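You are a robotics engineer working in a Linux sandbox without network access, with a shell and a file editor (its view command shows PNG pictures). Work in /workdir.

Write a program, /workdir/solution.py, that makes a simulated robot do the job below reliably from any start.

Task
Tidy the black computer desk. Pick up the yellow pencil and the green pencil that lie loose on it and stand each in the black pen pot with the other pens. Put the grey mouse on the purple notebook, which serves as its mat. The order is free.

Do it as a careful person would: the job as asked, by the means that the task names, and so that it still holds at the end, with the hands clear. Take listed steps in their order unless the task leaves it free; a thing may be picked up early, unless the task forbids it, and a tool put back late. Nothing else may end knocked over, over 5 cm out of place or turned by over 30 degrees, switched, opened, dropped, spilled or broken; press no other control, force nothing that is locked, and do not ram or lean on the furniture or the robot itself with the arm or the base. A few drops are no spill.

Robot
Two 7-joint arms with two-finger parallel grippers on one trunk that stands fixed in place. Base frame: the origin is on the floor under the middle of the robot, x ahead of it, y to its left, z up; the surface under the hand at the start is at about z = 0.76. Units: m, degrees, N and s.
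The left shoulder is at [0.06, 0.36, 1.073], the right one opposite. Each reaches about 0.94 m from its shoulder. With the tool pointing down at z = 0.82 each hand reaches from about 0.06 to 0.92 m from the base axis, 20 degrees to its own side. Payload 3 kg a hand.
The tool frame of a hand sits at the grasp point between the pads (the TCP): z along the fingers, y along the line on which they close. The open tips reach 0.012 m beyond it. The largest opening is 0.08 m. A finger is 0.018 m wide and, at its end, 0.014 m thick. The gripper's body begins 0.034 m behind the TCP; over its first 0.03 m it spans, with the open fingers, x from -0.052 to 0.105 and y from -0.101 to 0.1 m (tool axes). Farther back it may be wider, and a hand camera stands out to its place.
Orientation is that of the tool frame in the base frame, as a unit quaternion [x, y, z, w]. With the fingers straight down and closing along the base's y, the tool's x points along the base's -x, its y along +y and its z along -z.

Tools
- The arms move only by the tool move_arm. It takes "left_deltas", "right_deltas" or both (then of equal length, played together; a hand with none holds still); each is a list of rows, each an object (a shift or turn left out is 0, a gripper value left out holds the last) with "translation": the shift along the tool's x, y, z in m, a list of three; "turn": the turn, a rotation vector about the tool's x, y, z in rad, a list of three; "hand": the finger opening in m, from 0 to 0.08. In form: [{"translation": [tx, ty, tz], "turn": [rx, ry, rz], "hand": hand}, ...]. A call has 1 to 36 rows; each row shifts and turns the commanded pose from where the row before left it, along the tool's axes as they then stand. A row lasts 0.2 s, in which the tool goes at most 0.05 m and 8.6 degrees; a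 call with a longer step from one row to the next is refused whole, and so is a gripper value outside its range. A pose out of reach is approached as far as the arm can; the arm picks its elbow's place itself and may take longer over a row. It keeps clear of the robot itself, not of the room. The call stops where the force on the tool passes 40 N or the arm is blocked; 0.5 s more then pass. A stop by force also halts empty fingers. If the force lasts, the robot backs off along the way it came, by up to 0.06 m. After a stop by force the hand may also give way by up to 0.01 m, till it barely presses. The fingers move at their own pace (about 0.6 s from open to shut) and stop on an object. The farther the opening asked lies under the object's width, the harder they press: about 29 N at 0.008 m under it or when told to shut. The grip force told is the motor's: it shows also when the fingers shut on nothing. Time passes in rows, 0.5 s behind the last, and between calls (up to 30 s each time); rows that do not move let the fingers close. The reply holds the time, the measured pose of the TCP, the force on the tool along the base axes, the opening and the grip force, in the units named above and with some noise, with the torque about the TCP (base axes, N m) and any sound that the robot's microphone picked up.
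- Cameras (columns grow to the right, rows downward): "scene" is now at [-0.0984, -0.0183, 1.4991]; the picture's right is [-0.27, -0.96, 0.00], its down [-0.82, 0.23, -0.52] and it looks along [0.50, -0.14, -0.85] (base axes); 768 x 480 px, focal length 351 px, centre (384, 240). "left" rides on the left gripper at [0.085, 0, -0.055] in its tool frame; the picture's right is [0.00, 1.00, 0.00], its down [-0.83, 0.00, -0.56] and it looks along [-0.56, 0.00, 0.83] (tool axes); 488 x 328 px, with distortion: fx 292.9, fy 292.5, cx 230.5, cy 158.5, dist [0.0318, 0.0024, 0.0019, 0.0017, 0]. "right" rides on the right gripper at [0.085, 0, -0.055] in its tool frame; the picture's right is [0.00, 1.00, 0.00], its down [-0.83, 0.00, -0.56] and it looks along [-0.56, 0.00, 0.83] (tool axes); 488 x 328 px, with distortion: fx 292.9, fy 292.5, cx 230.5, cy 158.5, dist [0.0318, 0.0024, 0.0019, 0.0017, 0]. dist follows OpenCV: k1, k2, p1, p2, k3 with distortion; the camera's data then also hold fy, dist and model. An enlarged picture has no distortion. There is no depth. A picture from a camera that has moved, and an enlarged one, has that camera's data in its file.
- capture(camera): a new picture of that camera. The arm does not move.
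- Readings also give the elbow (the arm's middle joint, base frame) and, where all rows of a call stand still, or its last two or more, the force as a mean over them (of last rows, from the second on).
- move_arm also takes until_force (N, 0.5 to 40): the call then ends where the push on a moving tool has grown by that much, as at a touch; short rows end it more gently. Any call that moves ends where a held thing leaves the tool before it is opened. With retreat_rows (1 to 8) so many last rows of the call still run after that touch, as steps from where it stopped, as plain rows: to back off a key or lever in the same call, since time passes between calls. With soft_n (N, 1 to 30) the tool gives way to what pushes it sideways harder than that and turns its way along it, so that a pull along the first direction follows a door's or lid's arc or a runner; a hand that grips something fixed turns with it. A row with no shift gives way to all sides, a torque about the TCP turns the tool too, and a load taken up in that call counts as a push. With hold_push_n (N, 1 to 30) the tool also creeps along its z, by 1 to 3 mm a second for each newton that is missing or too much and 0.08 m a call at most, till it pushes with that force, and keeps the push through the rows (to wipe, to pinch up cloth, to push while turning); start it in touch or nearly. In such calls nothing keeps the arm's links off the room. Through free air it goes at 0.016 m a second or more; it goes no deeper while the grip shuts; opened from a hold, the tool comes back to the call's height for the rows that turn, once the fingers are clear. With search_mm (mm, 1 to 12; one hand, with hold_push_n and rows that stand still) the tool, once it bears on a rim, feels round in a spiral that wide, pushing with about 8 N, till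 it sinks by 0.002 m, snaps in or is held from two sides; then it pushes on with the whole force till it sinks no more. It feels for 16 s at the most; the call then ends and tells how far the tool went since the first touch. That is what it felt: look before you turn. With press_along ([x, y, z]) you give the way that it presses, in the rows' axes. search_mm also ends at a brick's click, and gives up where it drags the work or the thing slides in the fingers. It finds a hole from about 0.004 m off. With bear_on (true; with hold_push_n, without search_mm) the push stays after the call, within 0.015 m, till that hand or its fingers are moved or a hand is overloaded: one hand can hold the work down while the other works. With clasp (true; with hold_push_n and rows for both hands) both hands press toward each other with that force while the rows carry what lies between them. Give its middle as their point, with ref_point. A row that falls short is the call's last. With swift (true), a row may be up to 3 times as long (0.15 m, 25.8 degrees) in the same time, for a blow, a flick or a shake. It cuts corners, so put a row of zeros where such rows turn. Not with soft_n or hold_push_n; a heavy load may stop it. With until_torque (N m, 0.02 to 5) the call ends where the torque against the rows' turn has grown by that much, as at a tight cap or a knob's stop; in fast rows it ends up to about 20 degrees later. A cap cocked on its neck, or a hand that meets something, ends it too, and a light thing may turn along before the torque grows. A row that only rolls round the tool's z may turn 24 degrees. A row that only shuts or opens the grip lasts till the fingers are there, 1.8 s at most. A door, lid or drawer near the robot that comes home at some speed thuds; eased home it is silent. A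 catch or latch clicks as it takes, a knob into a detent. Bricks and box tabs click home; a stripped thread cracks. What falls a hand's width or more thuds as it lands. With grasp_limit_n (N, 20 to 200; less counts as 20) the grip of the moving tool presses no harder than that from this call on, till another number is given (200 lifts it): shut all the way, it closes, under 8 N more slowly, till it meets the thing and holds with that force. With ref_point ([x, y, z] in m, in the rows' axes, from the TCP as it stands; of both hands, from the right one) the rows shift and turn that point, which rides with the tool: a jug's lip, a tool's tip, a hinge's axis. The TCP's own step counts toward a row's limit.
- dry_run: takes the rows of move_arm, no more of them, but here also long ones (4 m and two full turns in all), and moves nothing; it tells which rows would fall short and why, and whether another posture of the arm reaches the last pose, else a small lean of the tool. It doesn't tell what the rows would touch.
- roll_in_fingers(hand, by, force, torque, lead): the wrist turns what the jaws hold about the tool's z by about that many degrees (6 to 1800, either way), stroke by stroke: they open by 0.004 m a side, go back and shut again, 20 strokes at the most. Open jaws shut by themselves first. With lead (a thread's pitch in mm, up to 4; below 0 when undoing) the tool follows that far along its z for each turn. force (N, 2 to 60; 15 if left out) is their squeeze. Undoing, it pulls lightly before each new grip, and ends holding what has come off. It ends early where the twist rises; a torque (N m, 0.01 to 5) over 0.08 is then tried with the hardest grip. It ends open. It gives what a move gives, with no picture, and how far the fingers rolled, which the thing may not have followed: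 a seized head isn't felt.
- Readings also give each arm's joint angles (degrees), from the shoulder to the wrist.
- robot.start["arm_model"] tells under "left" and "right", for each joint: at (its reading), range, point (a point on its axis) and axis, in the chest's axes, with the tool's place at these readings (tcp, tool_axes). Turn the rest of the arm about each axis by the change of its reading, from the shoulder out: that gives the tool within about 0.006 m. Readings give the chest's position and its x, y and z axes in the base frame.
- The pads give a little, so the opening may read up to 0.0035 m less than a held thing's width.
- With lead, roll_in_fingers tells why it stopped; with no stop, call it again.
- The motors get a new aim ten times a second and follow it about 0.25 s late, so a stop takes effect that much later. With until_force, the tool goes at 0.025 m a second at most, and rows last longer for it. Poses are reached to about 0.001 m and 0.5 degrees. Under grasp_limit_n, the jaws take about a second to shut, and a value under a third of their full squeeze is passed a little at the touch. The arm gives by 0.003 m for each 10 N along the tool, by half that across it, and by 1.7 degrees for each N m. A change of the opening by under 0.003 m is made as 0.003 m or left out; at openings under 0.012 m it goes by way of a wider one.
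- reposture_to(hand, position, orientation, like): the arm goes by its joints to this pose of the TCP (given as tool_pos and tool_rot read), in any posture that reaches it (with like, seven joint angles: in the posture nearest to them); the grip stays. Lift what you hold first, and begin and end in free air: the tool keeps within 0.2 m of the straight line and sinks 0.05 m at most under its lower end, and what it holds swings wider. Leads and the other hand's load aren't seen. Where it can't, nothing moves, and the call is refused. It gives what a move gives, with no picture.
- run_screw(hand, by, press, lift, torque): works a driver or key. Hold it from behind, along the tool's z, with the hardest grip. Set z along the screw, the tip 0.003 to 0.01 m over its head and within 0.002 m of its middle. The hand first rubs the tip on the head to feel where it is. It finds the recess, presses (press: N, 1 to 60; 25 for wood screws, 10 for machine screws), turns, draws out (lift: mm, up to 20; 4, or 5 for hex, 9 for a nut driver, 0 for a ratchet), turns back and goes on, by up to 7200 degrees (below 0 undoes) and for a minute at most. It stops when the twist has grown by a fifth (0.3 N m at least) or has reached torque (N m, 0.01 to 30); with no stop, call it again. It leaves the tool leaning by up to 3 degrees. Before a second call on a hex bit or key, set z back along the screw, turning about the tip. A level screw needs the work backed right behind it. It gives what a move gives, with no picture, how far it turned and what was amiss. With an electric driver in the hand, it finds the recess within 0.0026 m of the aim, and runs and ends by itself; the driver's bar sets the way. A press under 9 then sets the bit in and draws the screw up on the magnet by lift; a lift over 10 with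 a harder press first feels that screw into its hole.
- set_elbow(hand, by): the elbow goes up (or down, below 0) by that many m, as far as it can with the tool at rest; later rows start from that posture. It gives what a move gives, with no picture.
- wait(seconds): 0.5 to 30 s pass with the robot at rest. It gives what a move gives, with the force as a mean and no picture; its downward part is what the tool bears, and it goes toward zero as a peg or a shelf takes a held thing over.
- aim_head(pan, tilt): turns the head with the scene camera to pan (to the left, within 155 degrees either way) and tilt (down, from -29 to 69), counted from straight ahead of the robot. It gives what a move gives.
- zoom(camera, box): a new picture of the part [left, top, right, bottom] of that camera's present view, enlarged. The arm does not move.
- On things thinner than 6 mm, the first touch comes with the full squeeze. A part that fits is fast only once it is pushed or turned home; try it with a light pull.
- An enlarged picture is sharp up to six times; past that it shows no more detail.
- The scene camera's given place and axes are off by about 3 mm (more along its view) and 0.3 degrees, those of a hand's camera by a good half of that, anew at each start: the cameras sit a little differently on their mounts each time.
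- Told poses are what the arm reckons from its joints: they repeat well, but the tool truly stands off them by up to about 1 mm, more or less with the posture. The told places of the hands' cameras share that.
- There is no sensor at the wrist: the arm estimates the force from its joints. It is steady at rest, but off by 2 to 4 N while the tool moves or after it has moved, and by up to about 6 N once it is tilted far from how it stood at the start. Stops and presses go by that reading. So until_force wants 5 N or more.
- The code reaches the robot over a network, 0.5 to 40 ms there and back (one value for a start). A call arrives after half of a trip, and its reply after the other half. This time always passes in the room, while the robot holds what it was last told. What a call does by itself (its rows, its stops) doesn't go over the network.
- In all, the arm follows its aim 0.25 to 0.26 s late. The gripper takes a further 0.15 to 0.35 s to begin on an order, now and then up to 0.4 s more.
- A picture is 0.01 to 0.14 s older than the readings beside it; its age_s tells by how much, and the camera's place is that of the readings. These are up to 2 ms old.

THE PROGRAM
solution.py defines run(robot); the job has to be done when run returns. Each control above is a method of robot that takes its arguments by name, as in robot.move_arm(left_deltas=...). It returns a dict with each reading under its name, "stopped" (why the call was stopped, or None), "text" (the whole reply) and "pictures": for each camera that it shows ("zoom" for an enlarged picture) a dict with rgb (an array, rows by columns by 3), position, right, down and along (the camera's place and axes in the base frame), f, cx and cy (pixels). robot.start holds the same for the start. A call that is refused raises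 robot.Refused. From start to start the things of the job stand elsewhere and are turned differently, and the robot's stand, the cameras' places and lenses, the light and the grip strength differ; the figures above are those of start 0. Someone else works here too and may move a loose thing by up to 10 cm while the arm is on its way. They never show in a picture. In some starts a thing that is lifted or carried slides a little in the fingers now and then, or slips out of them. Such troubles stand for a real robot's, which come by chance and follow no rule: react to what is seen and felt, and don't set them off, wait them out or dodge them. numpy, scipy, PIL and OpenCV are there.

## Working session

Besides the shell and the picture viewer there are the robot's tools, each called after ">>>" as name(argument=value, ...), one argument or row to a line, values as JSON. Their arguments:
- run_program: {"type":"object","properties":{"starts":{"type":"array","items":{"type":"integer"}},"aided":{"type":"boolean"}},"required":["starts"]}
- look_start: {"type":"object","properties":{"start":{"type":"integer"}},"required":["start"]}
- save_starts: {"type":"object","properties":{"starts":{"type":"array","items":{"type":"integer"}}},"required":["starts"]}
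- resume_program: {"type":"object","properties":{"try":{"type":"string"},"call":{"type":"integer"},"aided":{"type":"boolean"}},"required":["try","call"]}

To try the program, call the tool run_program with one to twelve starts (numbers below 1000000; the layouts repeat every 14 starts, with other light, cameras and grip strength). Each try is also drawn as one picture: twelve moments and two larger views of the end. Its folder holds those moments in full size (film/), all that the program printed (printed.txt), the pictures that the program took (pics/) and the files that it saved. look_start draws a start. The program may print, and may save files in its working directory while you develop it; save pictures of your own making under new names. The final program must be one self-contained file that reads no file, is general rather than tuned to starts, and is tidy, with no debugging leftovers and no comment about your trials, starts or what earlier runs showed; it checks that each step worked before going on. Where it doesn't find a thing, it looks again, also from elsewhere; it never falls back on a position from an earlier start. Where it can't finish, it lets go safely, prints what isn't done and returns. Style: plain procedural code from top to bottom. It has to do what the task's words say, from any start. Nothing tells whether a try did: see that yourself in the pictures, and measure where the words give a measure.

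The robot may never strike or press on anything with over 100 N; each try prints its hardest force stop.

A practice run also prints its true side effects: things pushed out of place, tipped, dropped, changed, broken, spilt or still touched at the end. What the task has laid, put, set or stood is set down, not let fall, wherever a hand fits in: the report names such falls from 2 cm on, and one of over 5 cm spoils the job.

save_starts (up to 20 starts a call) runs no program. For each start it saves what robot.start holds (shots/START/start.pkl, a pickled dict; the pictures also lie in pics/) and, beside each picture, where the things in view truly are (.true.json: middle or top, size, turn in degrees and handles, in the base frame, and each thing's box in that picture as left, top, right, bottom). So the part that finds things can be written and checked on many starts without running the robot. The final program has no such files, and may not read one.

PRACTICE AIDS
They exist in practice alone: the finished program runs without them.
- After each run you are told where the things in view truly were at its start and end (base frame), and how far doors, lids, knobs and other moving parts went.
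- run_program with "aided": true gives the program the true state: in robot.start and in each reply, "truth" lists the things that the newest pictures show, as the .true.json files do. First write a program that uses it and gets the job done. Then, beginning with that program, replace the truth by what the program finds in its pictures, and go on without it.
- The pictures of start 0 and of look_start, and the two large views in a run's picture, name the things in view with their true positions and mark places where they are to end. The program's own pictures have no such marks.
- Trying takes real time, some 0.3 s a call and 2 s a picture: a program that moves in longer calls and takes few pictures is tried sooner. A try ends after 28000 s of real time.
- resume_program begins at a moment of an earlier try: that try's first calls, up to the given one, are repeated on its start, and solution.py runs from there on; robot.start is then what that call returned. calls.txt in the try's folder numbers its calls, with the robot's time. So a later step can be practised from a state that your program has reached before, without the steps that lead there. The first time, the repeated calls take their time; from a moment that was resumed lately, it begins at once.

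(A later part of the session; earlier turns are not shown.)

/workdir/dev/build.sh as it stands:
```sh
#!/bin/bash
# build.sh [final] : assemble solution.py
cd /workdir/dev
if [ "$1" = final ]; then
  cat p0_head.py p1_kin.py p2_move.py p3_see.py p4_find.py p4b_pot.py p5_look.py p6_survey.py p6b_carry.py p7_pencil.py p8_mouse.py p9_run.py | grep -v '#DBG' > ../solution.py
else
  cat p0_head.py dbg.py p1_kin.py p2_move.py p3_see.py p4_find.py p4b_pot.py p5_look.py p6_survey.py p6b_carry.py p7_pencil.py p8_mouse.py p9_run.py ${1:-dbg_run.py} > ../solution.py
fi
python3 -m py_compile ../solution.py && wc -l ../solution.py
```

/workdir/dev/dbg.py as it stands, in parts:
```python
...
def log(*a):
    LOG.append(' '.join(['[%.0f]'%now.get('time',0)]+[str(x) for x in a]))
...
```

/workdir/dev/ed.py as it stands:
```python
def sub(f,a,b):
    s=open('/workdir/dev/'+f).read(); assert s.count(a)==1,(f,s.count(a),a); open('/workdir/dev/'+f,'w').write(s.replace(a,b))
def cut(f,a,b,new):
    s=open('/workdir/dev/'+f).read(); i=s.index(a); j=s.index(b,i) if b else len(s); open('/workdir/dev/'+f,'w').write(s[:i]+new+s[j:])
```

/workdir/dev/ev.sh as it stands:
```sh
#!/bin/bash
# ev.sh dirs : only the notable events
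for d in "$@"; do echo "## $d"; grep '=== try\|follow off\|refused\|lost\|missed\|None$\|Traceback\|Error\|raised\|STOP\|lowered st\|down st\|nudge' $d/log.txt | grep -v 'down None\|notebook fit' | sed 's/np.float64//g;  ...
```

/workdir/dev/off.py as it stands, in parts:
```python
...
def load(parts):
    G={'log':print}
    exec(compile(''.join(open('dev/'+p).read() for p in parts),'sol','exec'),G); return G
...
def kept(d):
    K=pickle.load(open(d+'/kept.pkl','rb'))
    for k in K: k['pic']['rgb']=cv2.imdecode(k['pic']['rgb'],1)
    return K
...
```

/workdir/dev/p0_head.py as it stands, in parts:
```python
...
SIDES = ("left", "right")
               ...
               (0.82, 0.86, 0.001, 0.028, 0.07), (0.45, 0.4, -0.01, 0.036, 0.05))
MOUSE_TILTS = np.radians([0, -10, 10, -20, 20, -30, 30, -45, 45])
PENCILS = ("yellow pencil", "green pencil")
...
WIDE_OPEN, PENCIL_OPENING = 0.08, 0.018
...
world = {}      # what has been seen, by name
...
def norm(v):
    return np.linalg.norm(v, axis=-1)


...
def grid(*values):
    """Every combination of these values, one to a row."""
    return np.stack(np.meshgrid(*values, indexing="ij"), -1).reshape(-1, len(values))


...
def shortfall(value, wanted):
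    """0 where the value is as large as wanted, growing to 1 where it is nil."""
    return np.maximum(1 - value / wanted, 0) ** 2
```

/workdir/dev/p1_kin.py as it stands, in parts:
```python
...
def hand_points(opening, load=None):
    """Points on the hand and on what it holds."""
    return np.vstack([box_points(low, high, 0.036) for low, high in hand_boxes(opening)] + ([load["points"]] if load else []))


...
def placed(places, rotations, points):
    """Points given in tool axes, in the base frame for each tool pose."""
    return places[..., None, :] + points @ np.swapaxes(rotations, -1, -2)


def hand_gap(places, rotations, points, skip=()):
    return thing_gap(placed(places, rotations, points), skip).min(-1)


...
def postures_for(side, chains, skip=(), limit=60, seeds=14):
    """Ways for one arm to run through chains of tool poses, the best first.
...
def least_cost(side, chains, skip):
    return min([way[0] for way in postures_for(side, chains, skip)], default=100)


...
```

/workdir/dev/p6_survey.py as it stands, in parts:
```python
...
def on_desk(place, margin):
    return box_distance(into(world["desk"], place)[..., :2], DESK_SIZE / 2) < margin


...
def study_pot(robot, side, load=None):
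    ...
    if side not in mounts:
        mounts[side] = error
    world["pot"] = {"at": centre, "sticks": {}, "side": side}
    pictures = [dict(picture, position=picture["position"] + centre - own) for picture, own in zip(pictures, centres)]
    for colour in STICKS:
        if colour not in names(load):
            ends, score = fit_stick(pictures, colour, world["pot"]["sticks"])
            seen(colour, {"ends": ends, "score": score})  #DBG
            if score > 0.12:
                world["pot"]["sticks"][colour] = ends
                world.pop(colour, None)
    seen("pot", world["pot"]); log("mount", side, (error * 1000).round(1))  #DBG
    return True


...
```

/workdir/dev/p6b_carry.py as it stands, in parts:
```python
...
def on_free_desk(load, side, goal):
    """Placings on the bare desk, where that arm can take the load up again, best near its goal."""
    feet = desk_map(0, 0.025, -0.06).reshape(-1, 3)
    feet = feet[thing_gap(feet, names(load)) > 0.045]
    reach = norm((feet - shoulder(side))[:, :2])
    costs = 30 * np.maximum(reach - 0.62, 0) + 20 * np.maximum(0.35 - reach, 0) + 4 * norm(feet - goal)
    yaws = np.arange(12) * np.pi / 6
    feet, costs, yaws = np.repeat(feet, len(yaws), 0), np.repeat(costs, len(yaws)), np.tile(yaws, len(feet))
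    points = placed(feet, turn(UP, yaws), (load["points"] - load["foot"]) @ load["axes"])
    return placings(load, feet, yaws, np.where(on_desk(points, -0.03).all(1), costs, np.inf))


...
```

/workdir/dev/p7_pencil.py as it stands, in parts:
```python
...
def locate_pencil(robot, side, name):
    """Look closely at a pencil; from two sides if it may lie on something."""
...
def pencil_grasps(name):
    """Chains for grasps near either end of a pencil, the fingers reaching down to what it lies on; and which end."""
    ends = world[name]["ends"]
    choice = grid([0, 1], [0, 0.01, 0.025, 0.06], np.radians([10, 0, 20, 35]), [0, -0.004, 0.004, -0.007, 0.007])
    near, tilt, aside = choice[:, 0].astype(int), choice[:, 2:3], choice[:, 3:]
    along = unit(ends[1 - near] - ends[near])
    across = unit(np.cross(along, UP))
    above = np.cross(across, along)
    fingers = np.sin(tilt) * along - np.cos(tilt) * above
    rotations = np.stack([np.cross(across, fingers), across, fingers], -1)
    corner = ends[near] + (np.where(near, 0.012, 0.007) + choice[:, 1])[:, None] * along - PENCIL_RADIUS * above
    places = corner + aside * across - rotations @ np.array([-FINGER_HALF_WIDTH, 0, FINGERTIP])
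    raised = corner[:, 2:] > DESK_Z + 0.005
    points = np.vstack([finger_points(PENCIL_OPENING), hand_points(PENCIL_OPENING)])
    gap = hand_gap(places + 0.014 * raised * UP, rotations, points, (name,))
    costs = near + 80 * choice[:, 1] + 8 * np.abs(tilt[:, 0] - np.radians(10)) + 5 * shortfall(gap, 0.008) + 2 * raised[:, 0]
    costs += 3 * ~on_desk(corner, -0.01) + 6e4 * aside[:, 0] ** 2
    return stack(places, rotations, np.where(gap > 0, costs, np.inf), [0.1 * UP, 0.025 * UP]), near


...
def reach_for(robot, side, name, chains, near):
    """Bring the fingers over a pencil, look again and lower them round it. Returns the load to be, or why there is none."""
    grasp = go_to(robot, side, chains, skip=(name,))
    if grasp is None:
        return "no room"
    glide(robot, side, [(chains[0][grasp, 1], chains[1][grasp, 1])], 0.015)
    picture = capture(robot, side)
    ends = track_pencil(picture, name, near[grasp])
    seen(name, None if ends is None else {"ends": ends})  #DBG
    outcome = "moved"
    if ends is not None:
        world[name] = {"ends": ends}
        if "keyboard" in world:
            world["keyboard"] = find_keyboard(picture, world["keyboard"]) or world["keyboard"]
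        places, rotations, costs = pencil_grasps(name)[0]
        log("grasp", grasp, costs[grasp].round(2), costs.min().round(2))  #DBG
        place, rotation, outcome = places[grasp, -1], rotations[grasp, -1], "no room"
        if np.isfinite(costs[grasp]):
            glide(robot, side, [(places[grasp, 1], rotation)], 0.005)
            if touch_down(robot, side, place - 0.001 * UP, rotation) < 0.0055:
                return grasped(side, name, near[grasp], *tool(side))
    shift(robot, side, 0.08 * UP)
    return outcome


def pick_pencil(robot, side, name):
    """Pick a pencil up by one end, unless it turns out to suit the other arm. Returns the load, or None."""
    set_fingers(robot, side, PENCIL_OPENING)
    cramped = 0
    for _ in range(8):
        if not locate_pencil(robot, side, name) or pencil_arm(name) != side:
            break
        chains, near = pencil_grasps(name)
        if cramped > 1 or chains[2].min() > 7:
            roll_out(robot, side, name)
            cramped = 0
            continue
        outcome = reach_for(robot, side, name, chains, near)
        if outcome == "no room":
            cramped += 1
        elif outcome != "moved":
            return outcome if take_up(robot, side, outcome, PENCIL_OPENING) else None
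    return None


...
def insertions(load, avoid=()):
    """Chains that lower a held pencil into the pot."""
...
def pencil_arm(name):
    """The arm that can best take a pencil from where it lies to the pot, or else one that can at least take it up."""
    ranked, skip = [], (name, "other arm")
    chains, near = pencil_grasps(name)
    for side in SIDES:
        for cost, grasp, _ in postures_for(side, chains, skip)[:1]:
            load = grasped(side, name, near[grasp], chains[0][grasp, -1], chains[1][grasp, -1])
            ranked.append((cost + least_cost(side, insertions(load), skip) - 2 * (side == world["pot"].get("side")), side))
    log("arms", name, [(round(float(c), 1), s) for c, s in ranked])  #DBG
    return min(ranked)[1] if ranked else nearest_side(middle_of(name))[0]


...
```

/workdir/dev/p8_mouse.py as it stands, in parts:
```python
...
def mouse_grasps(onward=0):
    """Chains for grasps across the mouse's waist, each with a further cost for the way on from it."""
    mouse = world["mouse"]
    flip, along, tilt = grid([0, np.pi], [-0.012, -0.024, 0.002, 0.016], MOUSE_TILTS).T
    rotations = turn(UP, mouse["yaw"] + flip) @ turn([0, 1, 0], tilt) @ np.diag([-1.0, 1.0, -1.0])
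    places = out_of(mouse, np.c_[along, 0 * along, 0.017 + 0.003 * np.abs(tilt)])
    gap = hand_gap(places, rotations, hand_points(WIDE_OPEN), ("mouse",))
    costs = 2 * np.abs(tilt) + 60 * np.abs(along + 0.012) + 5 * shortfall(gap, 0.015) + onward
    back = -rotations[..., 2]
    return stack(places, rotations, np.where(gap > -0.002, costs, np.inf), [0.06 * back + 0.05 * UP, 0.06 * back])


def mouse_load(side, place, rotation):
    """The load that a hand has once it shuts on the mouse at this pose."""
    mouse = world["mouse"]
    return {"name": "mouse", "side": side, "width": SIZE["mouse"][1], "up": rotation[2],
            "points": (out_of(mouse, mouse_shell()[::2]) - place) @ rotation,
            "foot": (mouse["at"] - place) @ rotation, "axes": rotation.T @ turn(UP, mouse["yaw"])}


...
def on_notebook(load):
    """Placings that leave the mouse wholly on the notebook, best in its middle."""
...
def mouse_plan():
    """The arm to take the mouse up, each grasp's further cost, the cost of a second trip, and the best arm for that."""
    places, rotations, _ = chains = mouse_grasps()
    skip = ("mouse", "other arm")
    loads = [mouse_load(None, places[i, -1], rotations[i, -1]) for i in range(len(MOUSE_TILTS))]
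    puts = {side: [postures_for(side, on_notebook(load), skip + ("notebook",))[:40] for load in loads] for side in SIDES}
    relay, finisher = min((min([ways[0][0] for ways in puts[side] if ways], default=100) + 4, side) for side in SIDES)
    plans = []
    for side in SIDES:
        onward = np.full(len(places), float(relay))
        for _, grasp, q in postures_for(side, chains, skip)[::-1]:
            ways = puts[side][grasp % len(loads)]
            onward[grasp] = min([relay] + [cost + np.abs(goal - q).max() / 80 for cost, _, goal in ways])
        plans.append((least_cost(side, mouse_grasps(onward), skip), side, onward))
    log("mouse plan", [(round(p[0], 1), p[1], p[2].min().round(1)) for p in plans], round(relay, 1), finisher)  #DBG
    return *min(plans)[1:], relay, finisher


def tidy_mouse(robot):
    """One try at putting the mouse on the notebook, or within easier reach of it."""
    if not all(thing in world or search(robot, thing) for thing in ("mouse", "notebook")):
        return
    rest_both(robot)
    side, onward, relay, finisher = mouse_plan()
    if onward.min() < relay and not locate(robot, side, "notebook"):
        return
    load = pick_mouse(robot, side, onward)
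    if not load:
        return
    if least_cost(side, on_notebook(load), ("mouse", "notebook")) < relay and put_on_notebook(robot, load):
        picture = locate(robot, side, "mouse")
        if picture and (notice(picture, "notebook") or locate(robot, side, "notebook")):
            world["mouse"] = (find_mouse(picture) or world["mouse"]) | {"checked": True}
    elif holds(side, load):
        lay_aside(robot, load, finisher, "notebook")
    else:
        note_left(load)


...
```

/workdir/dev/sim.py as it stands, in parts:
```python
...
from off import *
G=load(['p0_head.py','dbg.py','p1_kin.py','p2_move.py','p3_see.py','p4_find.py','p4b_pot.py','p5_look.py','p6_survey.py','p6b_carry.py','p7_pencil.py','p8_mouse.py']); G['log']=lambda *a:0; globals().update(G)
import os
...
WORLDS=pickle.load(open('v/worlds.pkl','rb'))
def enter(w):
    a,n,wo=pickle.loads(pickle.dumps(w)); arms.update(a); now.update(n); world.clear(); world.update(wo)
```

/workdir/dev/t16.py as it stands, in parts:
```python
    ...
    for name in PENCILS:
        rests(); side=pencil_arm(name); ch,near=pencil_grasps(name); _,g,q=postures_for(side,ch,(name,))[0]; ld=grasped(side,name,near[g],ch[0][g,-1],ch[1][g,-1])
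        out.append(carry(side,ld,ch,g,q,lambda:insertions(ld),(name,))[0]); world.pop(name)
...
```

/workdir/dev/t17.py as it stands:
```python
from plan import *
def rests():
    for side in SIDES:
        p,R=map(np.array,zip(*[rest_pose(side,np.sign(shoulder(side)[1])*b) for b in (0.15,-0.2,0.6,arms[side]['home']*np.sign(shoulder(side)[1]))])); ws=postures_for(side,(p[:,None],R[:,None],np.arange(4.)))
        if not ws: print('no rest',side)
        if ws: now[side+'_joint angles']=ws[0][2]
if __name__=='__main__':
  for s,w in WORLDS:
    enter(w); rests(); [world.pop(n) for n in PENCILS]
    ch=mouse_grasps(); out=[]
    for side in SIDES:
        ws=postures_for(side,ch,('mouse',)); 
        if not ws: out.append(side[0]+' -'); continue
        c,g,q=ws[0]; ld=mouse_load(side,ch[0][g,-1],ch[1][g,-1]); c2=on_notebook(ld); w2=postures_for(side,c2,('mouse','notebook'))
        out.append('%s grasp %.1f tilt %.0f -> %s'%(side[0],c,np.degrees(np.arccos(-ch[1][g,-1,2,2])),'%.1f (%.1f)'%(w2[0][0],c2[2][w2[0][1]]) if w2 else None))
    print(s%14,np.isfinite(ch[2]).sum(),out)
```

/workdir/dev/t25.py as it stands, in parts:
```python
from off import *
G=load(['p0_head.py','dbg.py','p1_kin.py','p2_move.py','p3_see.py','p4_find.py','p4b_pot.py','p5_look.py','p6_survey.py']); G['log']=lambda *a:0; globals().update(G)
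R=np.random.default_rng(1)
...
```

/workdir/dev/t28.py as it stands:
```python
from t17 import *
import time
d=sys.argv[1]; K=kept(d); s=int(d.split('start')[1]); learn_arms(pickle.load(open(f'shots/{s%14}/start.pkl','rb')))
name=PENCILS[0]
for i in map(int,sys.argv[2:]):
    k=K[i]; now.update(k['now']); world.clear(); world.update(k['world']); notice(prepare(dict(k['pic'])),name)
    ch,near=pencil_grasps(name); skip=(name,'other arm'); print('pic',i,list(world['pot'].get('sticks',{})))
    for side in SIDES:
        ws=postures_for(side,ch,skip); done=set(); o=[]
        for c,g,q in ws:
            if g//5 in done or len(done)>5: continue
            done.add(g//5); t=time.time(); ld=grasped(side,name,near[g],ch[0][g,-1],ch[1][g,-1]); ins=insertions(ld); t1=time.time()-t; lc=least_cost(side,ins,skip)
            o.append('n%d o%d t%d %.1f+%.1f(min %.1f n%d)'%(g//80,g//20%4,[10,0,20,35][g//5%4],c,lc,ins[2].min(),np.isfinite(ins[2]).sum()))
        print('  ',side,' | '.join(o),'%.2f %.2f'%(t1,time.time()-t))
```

```bash
cd /workdir; python3 dev/t28.py runs/026_start32 8 13 57 62; grep -h "insert {" runs/01[4-9]*/log.txt runs/02*/log.txt | sed 's/.*insert//' | awk '{print $2,$4,$6,"lean",$8,"cost",$10}' | tr -d ',}' | sort -k7 -n | tail -25
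```

```text
pic 8 ['white', 'blue', 'red', 'black']
   left n1 o0 t10 1.2+5.0(min 2.6 n385) | n1 o1 t10 2.0+8.2(min 3.7 n94) | n1 o0 t0 2.6+8.3(min 3.7 n190) | n1 o0 t20 2.7+3.2(min 1.9 n432) | n1 o2 t10 3.3+12.9(min 6.0 n27) | n1 o1 t0 3.4+12.2(min 5.3 n33) 0.35 0.43
   right n1 o1 t10 4.5+10.2(min 3.7 n94) | n1 o0 t10 4.6+6.3(min 2.6 n385) | n1 o2 t10 5.5+14.1(min 6.0 n27) | n0 o2 t10 5.9+13.1(min 4.9 n56) | n0 o1 t10 6.0+9.0(min 3.4 n187) | n0 o0 t10 6.6+4.4(min 1.9 n438) 0.35 0.48
pic 13 ['white', 'blue', 'red', 'black']
   left n1 o2 t10 3.2+100.0(min 4.5 n15) | n1 o0 t10 4.2+4.0(min 1.3 n419) | n0 o1 t10 4.3+7.4(min 2.0 n240) | n1 o2 t20 4.6+11.5(min 3.0 n101) | n1 o2 t0 4.6+14.3(min 12.5 n1) | n1 o1 t10 5.0+9.7(min 2.4 n130) 0.35 0.48
   right n0 o1 t10 3.0+7.7(min 2.0 n240) | n0 o0 t10 3.1+2.9(min 0.8 n473) | n0 o2 t10 4.0+11.5(min 3.8 n60) | n0 o0 t0 4.4+4.2(min 1.4 n364) | n0 o1 t0 4.5+11.1(min 3.6 n69) | n0 o0 t20 4.9+2.3(min 0.7 n471) 0.34 0.47
pic 57 ['white', 'blue', 'red', 'black', 'green pencil']
   left n1 o0 t10 1.3+6.5(min 4.3 n248) | n1 o1 t10 2.2+100.0(min 7.1 n31) | n1 o0 t20 2.8+5.4(min 2.6 n344) | n1 o0 t0 2.8+9.3(min 6.7 n88) | n1 o2 t10 3.5+100.0(min 12.0 n1) | n1 o1 t20 3.7+7.4(min 4.2 n140) 0.32 0.43
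   right n1 o1 t10 4.4+13.1(min 7.1 n31) | n1 o0 t20 5.7+4.5(min 2.6 n344) | n1 o2 t10 5.9+100.0(min 12.0 n1) | n0 o1 t10 6.3+8.6(min 6.0 n109) | n0 o0 t10 6.4+4.8(min 2.8 n330) | n0 o2 t10 6.5+100.0(min 11.4 n2) 0.34 0.37
pic 62 ['white', 'blue', 'red', 'black', 'green pencil']
   left n1 o2 t10 3.2+18.1(min 10.9 n3) | n1 o0 t10 4.2+10.0(min 5.1 n121) | n1 o2 t20 4.6+17.5(min 9.7 n9) | n1 o2 t0 4.7+100.0(min inf n0) | n1 o1 t10 5.0+13.2(min 9.8 n13) | n0 o2 t10 5.5+14.9(min 10.4 n6) 0.33 0.36
   right n0 o0 t10 4.1+4.9(min 2.9 n143) | n0 o1 t10 4.2+11.1(min 8.8 n40) | n0 o2 t10 4.4+100.0(min 10.4 n6) | n0 o0 t0 5.6+7.6(min 6.0 n96) | n0 o1 t0 5.6+100.0(min 10.5 n7) | n0 o1 t20 5.8+9.0(min 5.8 n93) 0.33 0.46
0.0043 0.0136 0.0333 lean 3.5 cost 4.33
0.0043 0.0171 0.0343 lean 3.5 cost 4.33
0.0043 0.0137 0.045 lean 12.3 cost 4.42
0.0066 0.0049 0.0423 lean 3.6 cost 4.51
0.0066 0.0052 0.0217 lean 4.7 cost 4.61
0.005 0.0074 0.0231 lean 5.0 cost 4.65
0.0061 0.0047 0.0233 lean 3.6 cost 5.07
0.0047 0.0072 0.0175 lean 11.4 cost 5.22
0.0036 0.007 0.0341 lean 7.4 cost 5.45
0.0044 0.0049 0.0413 lean 8.0 cost 5.57
0.0027 0.0088 0.0419 lean 9.9 cost 5.84
0.0035 0.0069 0.023 lean 4.0 cost 5.99
0.0044 0.0073 0.013 lean 19.2 cost 6.32
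0.0016 0.0271 0.0392 lean 3.9 cost 6.67
0.0016 0.0359 0.0394 lean 3.9 cost 6.67
0.0042 0.0032 0.0285 lean 6.3 cost 6.89
0.0059 0.0011 0.0316 lean 5.5 cost 6.89
0.0065 0.0023 0.0123 lean 3.2 cost 6.89
0.0044 0.0025 0.0358 lean 8.0 cost 6.94
0.0028 0.0046 0.0287 lean 9.7 cost 7.59
0.0015 0.0094 0.0176 lean 19.4 cost 7.74
0.005 0.001 0.0296 lean 5.0 cost 7.97
0.0023 0.004 0.0231 lean 14.1 cost 8.4
-0.0005 0.0268 0.028 lean 7.6 cost 9.13
-0.0005 0.0261 0.0269 lean 7.6 cost 9.15
```

```bash
cd /workdir/dev; python3 - <<'E'
from ed import *
f='p7_pencil.py'
sub(f,"choice = grid([0, 1], [0, 0.01, 0.025, 0.06], np.radians","choice = grid([0, 1], [0, 0.01, 0.05], np.radians")
sub(f,"""    costs = near + 80 * choice[:, 1] + 8 * np.abs(tilt[:, 0] - np.radians(10)) + 5 * shortfall(gap, 0.008) + 2 * raised[:, 0]
    costs += 3 * ~on_desk(corner, -0.01) + 6e4 * aside[:, 0] ** 2
""","""    costs = near + np.minimum(400 * choice[:, 1], 6) + 8 * np.abs(tilt[:, 0] - np.radians(10)) + 5 * shortfall(gap, 0.008)
    costs += 2 * raised[:, 0] + 3 * ~on_desk(corner, -0.01) + 6e4 * aside[:, 0] ** 2
""")
sub(f,"""        places, rotations, costs = pencil_grasps(name)[0]
        log("grasp", grasp, costs[grasp].round(2), costs.min().round(2))  #DBG
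""","""        places, rotations, costs = pencil_grasps(name)[0]
        alike = np.flatnonzero((norm(places[:, -1] - places[grasp, -1]) < 0.015) & (rotations[:, -1, :, 2] @ rotations[grasp, -1, :, 2] > 0.999))
        log("grasp", grasp, alike[np.argmin(costs[alike])], costs[grasp].round(2), costs[alike].min().round(2), costs.min().round(2))  #DBG
        grasp = alike[np.argmin(costs[alike])]
""")
sub(f,'''    """Pick a pencil up by one end, unless it turns out to suit the other arm. Returns the load, or None."""''','''    """Pick a pencil up by one end, unless only the other arm reaches it. Returns the load, or None."""''')
sub(f,"""        if not locate_pencil(robot, side, name) or pencil_arm(name) != side:
            break
        chains, near = pencil_grasps(name)
""","""        if not locate_pencil(robot, side, name):
            break
        chains, near = pencil_grasps(name)
        if not postures_for(side, chains, (name, "other arm")) and pencil_arm(name) != side:
            break
""")
sub(f,"""            ranked.append((cost + least_cost(side, insertions(load), skip) - 2 * (side == world["pot"].get("side")), side))
""","""            onward = min(least_cost(side, insertions(load), skip), 16)
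            ranked.append((cost + onward - 2 * (side == world["pot"].get("side")), side))
""")
f='p8_mouse.py'
sub(f,"""    gap = hand_gap(places, rotations, hand_points(WIDE_OPEN), ("mouse",))
""","""    lowest = placed(places, rotations, hand_points(WIDE_OPEN) * [1, 0, 1])[..., 2]
""") if 0 else None
sub(f,"""    gap = hand_gap(places, rotations, hand_points(WIDE_OPEN), ("mouse",))
""","""    points = hand_points(WIDE_OPEN)
    body = placed(places, rotations, points[points[:, 2] < -0.03])
    gap = np.minimum(hand_gap(places, rotations, points, ("mouse",)), body[..., 2].min(1) - mouse["at"][2] - 0.005)
""")
sub(f,'''("mouse", "notebook")) < relay and put_on''','''("mouse", "notebook")) < relay + 2 and put_on''')
sub('p6b_carry.py',"20 * np.maximum(0.35 - reach, 0)","20 * np.maximum(0.4 - reach, 0)")
sub('p6_survey.py',"if score > 0.12:","if score > 0.1:")
E
cd ..; (python3 dev/t16.py 0 1 2 3 4 5 6 > v/o1.txt 2>&1 &  python3 dev/t16.py 7 8 9 10 11 12 > v/o2.txt 2>&1; wait); cat v/o1.txt v/o2.txt | cut -c1-330
```

```text
0 l 7s c6.7 2 4 4 4 4 4 4 4 4 5 4 4 4 4 4 10 14 19 18 | r 9s c5.0 2 3 3 6 7 8 9 11 12 13 13 17 19 22 22 23 23 22 20 20 18 | M(2s,20) r 8s c1.1 2 2 3 4 4 4 4 4 5 4 4 4 5 4 5 4 4 5 4 3 3 | M(3s,0) l 2s c0.5 2 2 3 3 4 4 3 4 4 4 4
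1 r 8s c1.4 2 4 4 5 5 4 4 4 4 4 4 4 6 9 13 18 19 19 | r 9s c1.4 2 4 4 4 4 4 8 10 9 8 8 8 9 11 12 14 17 18 19 20 19 | M(3s,-20) r 7s c1.2 2 4 4 4 5 4 4 4 4 5 4 4 4 4 4 5 4 4 4 4 4
2 l 9s c1.7 2 4 4 4 4 4 4 3 4 4 4 5 4 4 10 14 17 20 19 | r 9s c3.8 2 3 4 4 4 4 4 4 4 4 4 4 4 4 5 8 11 14 18 20 18 | M(3s,-10) l 8s c0.0 2 3 4 4 4 5 5 5 5 4 4 4 4 4 4 5 4 4 4 4 4
3 l 10s c8.3 2 4 4 4 4 5 4 4 4 4 4 4 4 7 11 17 19 19 | l 9s c8.3 2 3 3 3 4 4 4 4 4 4 4 4 4 4 4 4 8 13 17 19 19 | M(2s,0) l 8s c0.0 2 3 3 4 5 4 4 4 5 4 4 4 4 4 4 4 4 4 4 4 4
4 l 8s c3.1 2 4 5 5 5 5 4 4 4 4 4 5 4 9 14 19 19 | r 9s c2.3 2 3 3 2 3 3 3 3 4 4 4 4 6 9 14 16 20 20 21 20 18 | M(1s,10) r 8s c0.9 2 3 5 5 4 4 4 4 4 5 5 4 4 5 4 4 4 4 4 3 3 | M(1s,-10) l 1s c0.8 2 2 2 2 3 3 3 3 | M(1s,-20) l 1s c0.8 2 2 3 3
5 r 9s c2.1 2 4 4 4 4 5 5 5 4 4 4 4 5 4 8 13 16 19 19 | r 9s c1.3 2 4 4 4 4 4 3 4 4 4 4 4 4 5 6 6 8 12 17 19 19 | M(1s,45) r 7s c0.5 2 5 4 5 4 4 4 5 5 4 4 4 4 5 5 5 4 4 4 4 4
6 l 8s c1.0 2 4 4 4 4 4 4 4 3 2 2 4 4 5 8 11 16 20 19 | l 8s c1.0 2 4 4 4 4 4 4 4 4 4 4 4 4 4 4 4 4 8 15 20 19 | M(2s,-10) r 9s c1.1 2 2 2 2 2 2 3 4 4 5 5 4 4 4 5 5 4 3 2 3 3 | M(2s,0) l 2s c0.0 2 3 3 3 3 4 4 4 4 4
7 r 8s c1.3 2 3 4 5 5 5 5 4 4 4 4 4 4 9 10 12 19 19 | r 9s c1.3 2 4 4 4 4 4 4 4 4 4 4 7 9 11 13 14 15 18 19 20 19 | M(3s,30) r 8s c0.0 2 2 2 3 3 4 4 4 5 5 4 5 4 4 4 5 5 4 4 4 4
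8 r 9s c1.0 2 4 6 6 5 5 4 4 4 7 10 12 12 13 14 17 19 20 19 | r 10s c1.5 2 4 4 4 4 3 3 3 2 3 3 4 4 4 4 5 8 12 17 20 19 | M(3s,30) r 8s c0.5 2 3 4 5 4 4 4 4 4 4 4 4 5 5 4 5 4 4 4 4 4
9 l 5s c2.6 2 4 6 7 8 9 11 11 10 10 12 13 16 18 19 20 19 19 19 | l 7s c3.4 2 2 2 2 2 2 1 3 4 4 4 4 4 4 4 6 10 13 18 19 19 | M(2s,-20) r 9s c3.1 2 4 3 4 5 4 4 5 4 4 4 5 5 5 4 4 4 4 4 4 4
10 r 9s c3.2 2 4 5 5 5 4 4 4 3 2 2 2 2 4 8 13 16 20 19 | r 9s c3.3 2 3 2 2 3 3 2 2 2 4 4 5 4 8 11 14 15 17 19 20 19 | M(2s,-10) r 8s c0.9 2 2 2 3 4 4 4 4 4 4 4 4 5 4 4 5 5 4 4 4 3 | M(3s,0) l 6s c0.0 2 2 2 3 4 4 4 4 4 3 4 4 4 4 4 4
11 r 9s c2.1 2 4 4 4 4 4 4 4 4 4 4 4 4 4 7 13 17 19 19 | r 8s c3.0 2 2 4 4 4 4 4 4 4 4 4 6 8 9 10 11 15 18 20 20 19 | M(3s,-20) r 7s c0.5 2 3 3 4 4 4 4 4 4 4 4 4 4 4 4 4 4 4 5 4 4
12 r 9s c1.8 2 4 4 4 4 4 5 4 4 4 4 4 4 4 4 7 9 14 19 19 | r 9s c3.4 2 4 4 4 4 4 4 4 4 4 3 4 3 4 4 6 8 11 15 19 19 | M(3s,0) r 3s c8.1 2 2 2 2 3 2 3 3 3 3 3 | M(3s,-10) l 7s c0.0 2 3 4 5 5 5 4 4 4 4 5 5 4 4 4 4 4 4 4 4 4
```

```bash
cd /workdir; cat > dev/t29.py <<'E'
from t17 import *
for s,w in WORLDS:
    enter(w); rests(); [world.pop(n) for n in PENCILS]
    places,rotations,_=ch=mouse_grasps(); skip=("mouse","other arm")
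    o=[]
    for side in SIDES:
        loads=[mouse_load(None,places[i,-1],rotations[i,-1]) for i in range(9)]
        order=np.argsort(MOUSE_TILTS)
        o.append(side[0]+' put '+' '.join('%4.1f'%min(least_cost(side,on_notebook(loads[i]),skip+('notebook',)),99) for i in order))
    print(s%14,' | '.join(o))
print(np.degrees(np.sort(MOUSE_TILTS)), ch[2][:9][order].round(1))
E
python3 dev/t29.py; python3 dev/plan.py
```

```text
0 l put  1.0  0.7  0.7  1.0  1.0  1.5  1.5  1.3  1.1 | r put  2.6  3.8  5.6  8.8 99.0 99.0 99.0  5.4  3.2
1 l put  0.8  0.5  0.4  0.3  0.4  0.4  0.4  0.4  0.5 | r put  0.7  0.8  1.3  2.8  6.4  5.7  2.8  1.7  0.9
2 l put  0.8  0.6  0.4  0.3  0.3  0.3  0.3  0.4  0.6 | r put  1.0  0.7  0.8  1.6  3.4  3.1  1.4  0.8  0.8
3 l put  0.7  0.4  0.4  0.4  0.5  0.7  0.7  0.5  0.6 | r put 99.0 99.0 99.0 99.0 99.0 99.0 99.0 99.0 99.0
4 l put  3.4  3.7  5.3  5.7 99.0 99.0  8.0  7.4  7.7 | r put  5.4  4.7  5.5  7.6 99.0 99.0 99.0  7.5  6.7
5 l put 99.0 99.0 99.0 99.0 99.0 99.0 99.0 99.0 99.0 | r put  1.7  1.8  3.3  5.2  6.5 99.0  5.9  4.0  1.3
6 l put  0.8  0.5  0.4  0.4  0.4  0.5  0.5  0.5  0.6 | r put  2.4  4.4  6.1 99.0 99.0 99.0 99.0  6.6  4.3
7 l put  1.1  0.6  0.4  0.4  1.0  1.9  1.0  0.9  1.1 | r put  1.5  0.6  0.6  0.9  1.5  2.5  1.3  0.9  0.6
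8 l put  0.7  0.5  0.4  0.4  0.4  0.4  0.4  0.4  0.5 | r put  1.3  1.1  1.4  2.6  6.6  6.3  2.7  1.3  1.2
9 l put  2.3  1.6  1.8  3.0  5.3  5.5  4.2  3.4  3.4 | r put  2.8  2.2  2.8  3.8  5.5  6.8  4.7  4.0  3.6
10 l put  0.7  0.5  0.5  0.6  0.8  0.7  0.6  0.6  0.8 | r put  2.3  2.9  5.4 99.0 99.0 99.0 99.0  5.4  3.9
11 l put  0.6  0.6  0.4  0.3  0.3  0.4  0.4  0.4  0.5 | r put  1.2  1.1  1.2  1.7  3.7  4.0  2.0  1.3  1.2
12 l put  1.1  0.4  0.4  0.4  0.4  0.5  0.5  0.5  0.6 | r put  0.9  1.5  2.7  5.3 99.0 99.0  4.8  3.0  1.5
[-45. -30. -20. -10.   0.  10.  20.  30.  45.] [inf 3.1 0.7 0.3 0.  0.3 0.7 1.  3.1]
```

View /workdir/v/show.png

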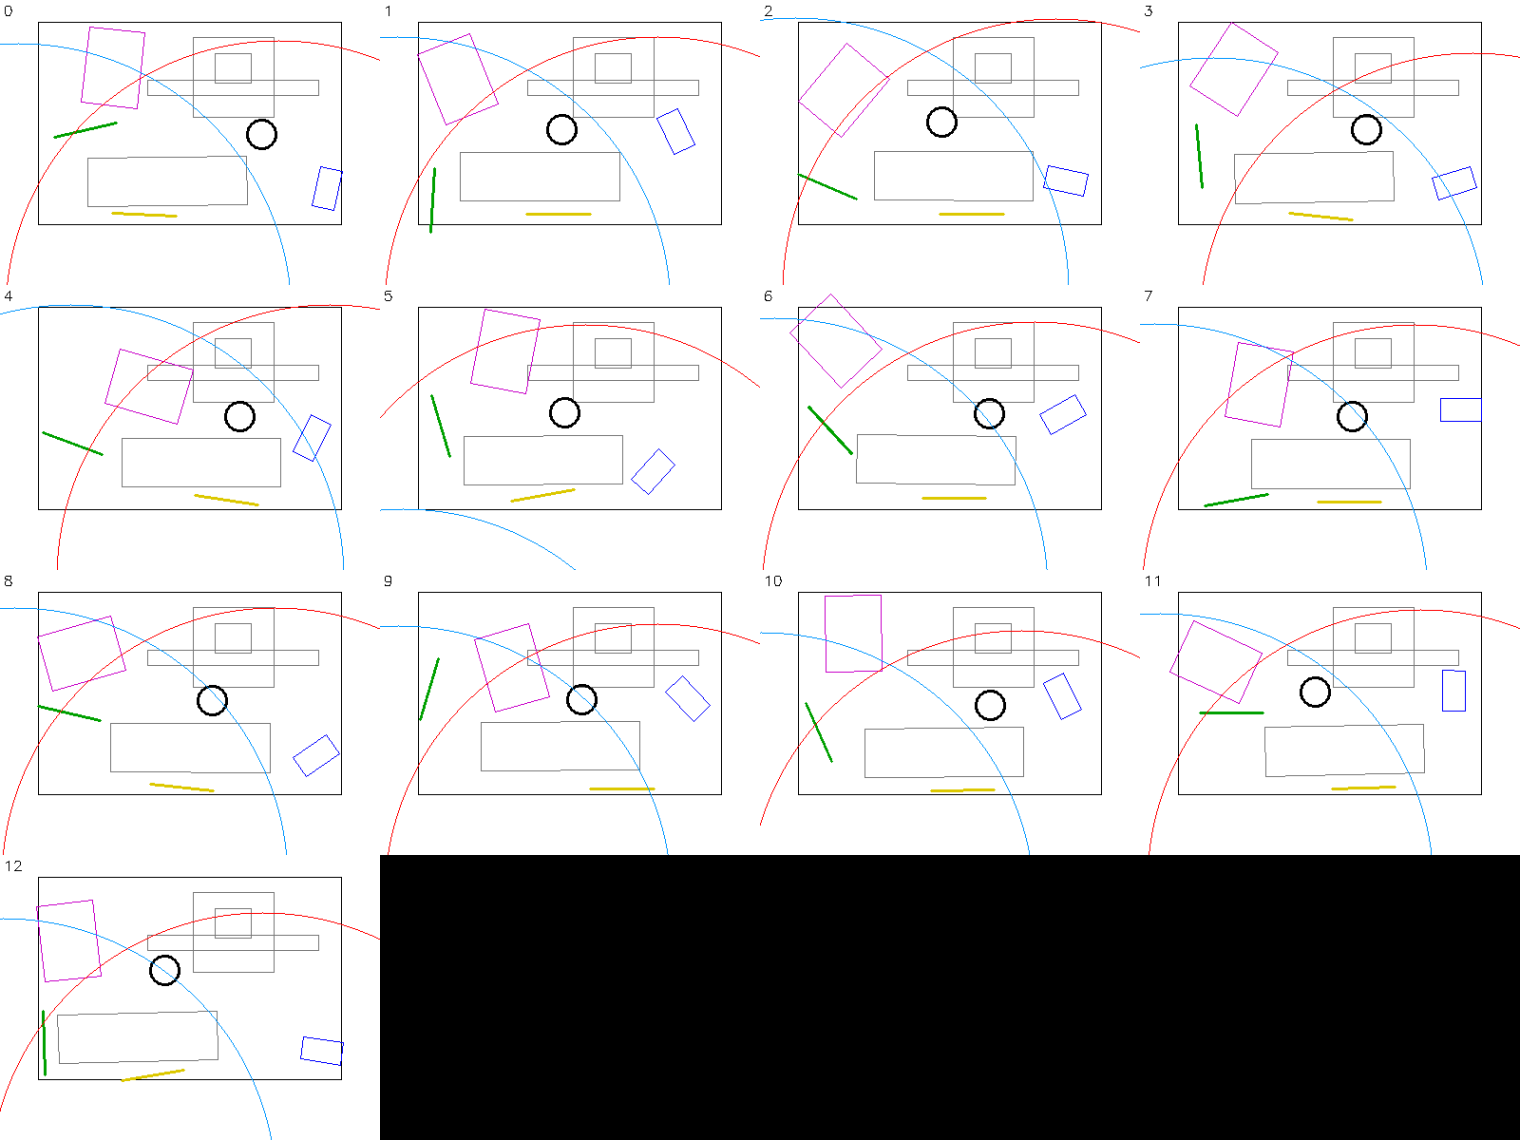

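```bash
cd /workdir/dev; python3 - <<'E'
from ed import *
sub('p0_head.py',"MOUSE_TILTS = np.radians([0, -10, 10, -20, 20, -30, 30, -45, 45])","MOUSE_TILTS = np.radians([0, -10, 10, -20, 20, -30, 30, 45])")
sub('p8_mouse.py',"""    relay, finisher = min((min([ways[0][0] for ways in puts[side] if ways], default=100) + 4, side) for side in SIDES)
""","""    relay, finisher = min((min([ways[0][0] + 6 * tilt ** 2 for ways, tilt in zip(puts[side], MOUSE_TILTS) if ways], default=100) + 4, side)
                          for side in SIDES)
""")
E
cd ..; sed -i 's/g%9/g%8/; s/<relay$/<relay+2/' dev/t16.py; sed -i 's/for name in PENCILS:\n//' dev/t16.py; cat > dev/t30.py <<'E'
exec(open('dev/t16.py').read().replace("""        rests(); side=pencil_arm(name)""","""        world.pop(name); continue
        rests(); side=pencil_arm(name)"""))
E
(python3 dev/t30.py 0 1 2 3 4 5 6 > v/o1.txt 2>&1 &  python3 dev/t30.py 7 8 9 10 11 12 4 > v/o2.txt 2>&1; wait); cat v/o1.txt v/o2.txt | cut -c1-200
```

```text
0 M(2s,20) r 7s c1.1 2 2 2 2 4 4 5 4 5 4 5 5 5 5 4 4 4 4 4 4 3 | M(2s,0) l 2s c0.5 2 2 3 3 4 4 4 4 4 4 4
1 M(2s,-20) r 8s c1.2 2 3 4 4 5 5 5 5 4 5 5 4 4 4 4 4 4 4 4 4 4
2 M(3s,-10) l 7s c0.0 2 3 4 4 5 5 5 5 4 4 4 4 4 4 4 4 4 4 4 4 4
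3 M(2s,0) l 7s c0.0 2 4 3 4 5 4 4 4 5 5 4 5 4 3 3 4 4 4 4 4 4
4 M(1s,-20) NOWAY
5 M(1s,45) r 7s c0.5 2 4 5 4 4 4 5 5 4 4 4 4 5 4 5 5 4 4 4 4 4
6 M(2s,-10) r 9s c1.1 2 2 2 2 2 2 2 2 3 3 4 4 4 4 4 4 4 4 4 3 3 | M(2s,0) l 2s c0.0 2 3 4 4 4 4 4 4 4 4
7 M(2s,30) r 8s c0.3 2 2 2 2 3 4 5 4 4 4 4 4 4 5 4 4 4 5 4 4 4
8 M(2s,30) r 7s c0.5 2 2 4 5 4 4 5 5 4 4 4 4 4 5 5 4 4 4 4 4 4
9 M(1s,-20) r 7s c3.1 2 3 4 4 4 5 5 5 4 4 5 4 4 4 5 4 5 4 4 4 4
10 M(2s,-10) r 7s c0.9 2 2 2 2 2 2 3 4 4 4 4 4 4 4 4 5 5 4 4 4 3 | M(2s,0) l 6s c0.0 2 2 2 3 4 4 4 4 3 3 4 4 4 4 4 4
11 M(2s,-20) r 7s c0.5 2 4 4 4 4 5 4 4 4 4 5 4 4 4 4 3 3 4 4 4 4
12 M(2s,0) r 5s c8.1 2 2 2 2 3 2 2 3 3 3 3 | M(3s,-10) l 7s c0.0 2 3 4 4 5 4 5 4 4 4 4 4 4 5 5 4 4 5 4 4 4
4 M(1s,-10) l 9s c5.0 2 4 4 4 4 4 4 4 4 4 4 5 5 5 5 5 5 4 4 3 4
```

```bash
cd /workdir; dev/build.sh
```

```text
1907 ../solution.py
```

>>> run_program(
  starts=[46],
  aided=true,
)

```text
start 46: the program ran to its end; ended at 334 s after 255 calls; force stops 0; side effects: none; picture: runs/027_start46/film.png
truly, at the start (base frame, m): pencil middle [0.275, -0.073, 0.764], turned -99.0 degrees; pen pot middle [0.506, -0.109, 0.809], turned 101.0 degrees; pencil middle [0.432, 0.353, 0.764], turned 70.0 degrees; computer mouse middle [0.447, -0.31, 0.779], turned -116.0 degrees; notebook middle [0.59, 0.142, 0.766], turned -16.0 degrees; pen middle [0.484, -0.127, 0.835], turned 37.0 degrees; marker pen middle [0.507, -0.126, 0.831], turned -153.0 degrees; pen middle [0.527, -0.089, 0.835], turned -139.0 degrees; pen middle [0.502, -0.081, 0.835], turned -77.0 degrees; keyboard middle [0.38, -0.004, 0.773], turned -90.0 degrees
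truly, at the end (base frame, m): pencil middle [0.492, -0.087, 0.843], turned 94.0 degrees; pen pot middle [0.506, -0.109, 0.809], turned 101.0 degrees; pencil middle [0.518, -0.13, 0.838], turned 69.0 degrees; computer mouse middle [0.586, 0.185, 0.792], turned -157.0 degrees; notebook middle [0.59, 0.142, 0.766], turned -16.0 degrees
All done.
```

```bash
cd /workdir; dev/ev.sh runs/027_*; grep "insert\|arms\|mouse plan\|grasp" runs/027_start46/log.txt | cut -c1-150
```

```text
## runs/027_start46
 [8] seen green None
[8] === try yellow [40] seen yellow None
[122] === try green [204] held None
[251] === try mouse
[8] arms yellow pencil [(2.1, 'left'), (3.8, 'right')]
[47] grasp 60 60 1.0 1.0 1.0
[78] insert {'line': 0.0095, 'close': 0.0053, 'gap': 0.0226} lean 3.6 cost 3.06 1.69
[83] insert {'line': 0.0095, 'close': 0.0151, 'gap': 0.0256} lean 3.5 cost 1.39 1.33
[132] arms green pencil [(14.6, 'left'), (8.6, 'right')]
[168] grasp 0 0 0.0 0.0 0.0
[204] insert {'line': 0.0052, 'close': 0.0072, 'gap': 0.0211} lean 5.3 cost 4.79 3.96
[260] mouse plan [(np.float64(10.3), 'left', np.float64(6.2)), (np.float64(10.5), 'right', np.float64(8.6))] 9.5 left
```

View /workdir/runs/027_start46/film.png

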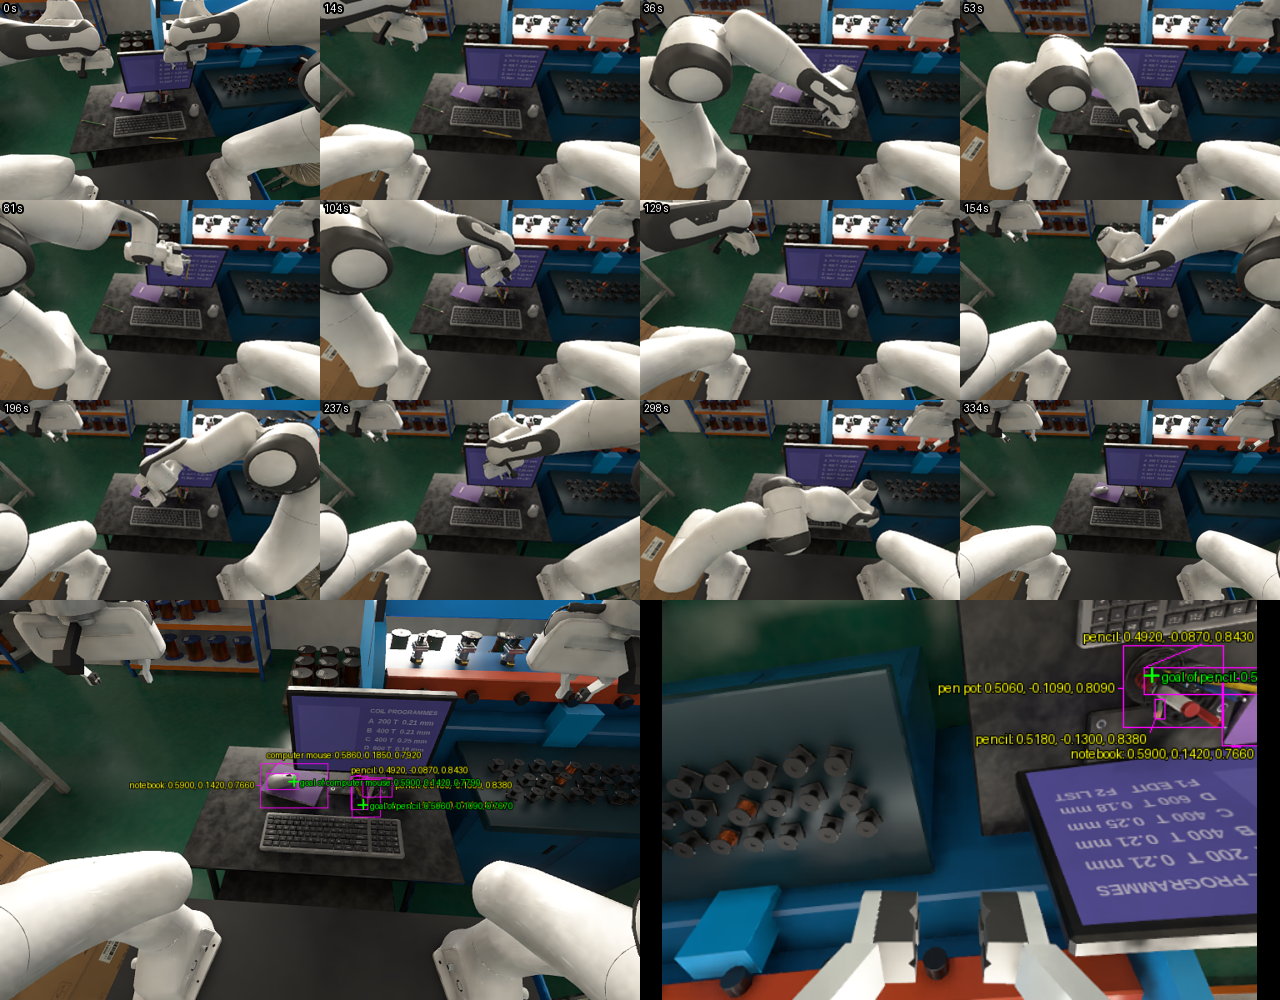

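```bash
cd /workdir; cat > dev/t31.py <<'E'
# lean of pencils in the pot over time
import pickle,glob,sys,re,numpy as np
for d in sorted(sum([glob.glob('runs/'+a+'*') for a in sys.argv[1:]],[])):
    try: K=pickle.load(open(d+'/kept.pkl','rb'))
    except Exception: continue
    ins=[(int(m[1]),m[2],m[3]) for m in re.finditer(r"\[(\d+)\] insert {'line': ([-0-9.]+).*lean ([0-9.]+)",open(d+'/log.txt').read())]
    out=[];last=None
    for k in K:
        T=k['truth'] or []; pot=[t for t in T if t['name']=='pen pot']
        if not pot: continue
        c=np.array(pot[0]['centre']); o=[]
        for t in T:
            if t['name']=='pencil' and np.hypot(*(np.array(t['centre'])-c)[:2])<0.05 and 0.82<t['centre'][2]<0.86:
                a,b=t['foot_top_z']; o.append('%.0f(r%.0f)'%(np.degrees(np.arccos(min((b-a)/0.175,1))),1000*np.hypot(*(np.array(t['centre'])-c)[:2])))
        s=' '.join(o)
        if s and s!=last: out.append('t%d:%s'%(k['now']['time'],s)); last=s
    print(d[5:],ins,'\n     ',' | '.join(out))
E
python3 dev/t31.py 021 023 025 027 | cut -c1-260
```

```text
021_start1 [(73, '0.0079', '2.9'), (231, '0.0036', '7.4')] 
      t84:11(r23) | t96:34(r16) | t242:34(r16) 12(r21) | t254:34(r16) 14(r30)
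021_start10 [(67, '0.0075', '5.0'), (187, '0.0092', '10.5')] 
      t78:11(r23) | t91:12(r31) | t198:12(r31) 12(r25) | t214:12(r31) 34(r16)
021_start11 [(74, '0.0088', '3.7'), (187, '0.0082', '4.1')] 
      t85:11(r25) | t101:11(r31) | t198:11(r31) 11(r23) | t213:11(r31) 12(r32)
021_start12 [(90, '0.0066', '4.7'), (380, '0.007', '3.6')] 
      t101:11(r25) | t113:19(r28) | t391:19(r29) 11(r22) | t405:19(r28) 32(r21)
021_start2 [(74, '0.0097', '4.3'), (189, '0.0023', '14.1')] 
      t85:12(r19) | t98:34(r16) | t199:34(r16) 15(r21) | t212:34(r16) 32(r19)
021_start5 [(449, '0.0065', '3.2'), (542, '0.0042', '6.3')] 
      t460:11(r19) | t474:14(r31) | t553:15(r31) 11(r24) | t565:14(r30) 14(r31)
021_start8 [(132, '0.0118', '3.2'), (325, '0.0044', '8.0'), (331, '0.0044', '8.0'), (335, '0.0044', '8.0')] 
      t143:12(r19) | t158:34(r16) | t346:12(r24) 34(r16) | t361:24(r25) 34(r15)
021_start9 [(94, '0.0076', '3.6'), (178, '0.008', '8.0')] 
      t106:11(r22) | t120:19(r28) | t189:19(r28) 11(r23) | t205:19(r28) 14(r31)
023_start13 [(125, '0.0102', '5.1'), (211, '0.0043', '3.5'), (214, '0.0043', '3.5')] 
      t150:25(r25) | t240:25(r25) 18(r29)
023_start19 [(107, '0.0104', '4.0'), (212, '0.0015', '19.4')] 
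      t118:11(r24) | t132:30(r24) | t223:30(r24) 19(r21) | t237:30(r23) 34(r16)
023_start5 [(102, '0.0101', '5.3'), (106, '0.0101', '5.3'), (211, '0.005', '5.0'), (215, '0.005', '5.0')] 
      t116:11(r24) | t125:35(r16) | t240:35(r16) 14(r31)
025_start33 [(87, '0.012', '4.0'), (172, '0.0027', '9.9'), (178, '0.0068', '3.6')] 
      t98:11(r26) | t112:11(r31) | t188:11(r31) 11(r24) | t202:11(r31) 33(r17)
027_start46 [(78, '0.0095', '3.6'), (83, '0.0095', '3.5'), (204, '0.0052', '5.3')] 
      t108:23(r26) | t215:23(r26) 11(r24) | t232:23(r26) 30(r24)
```

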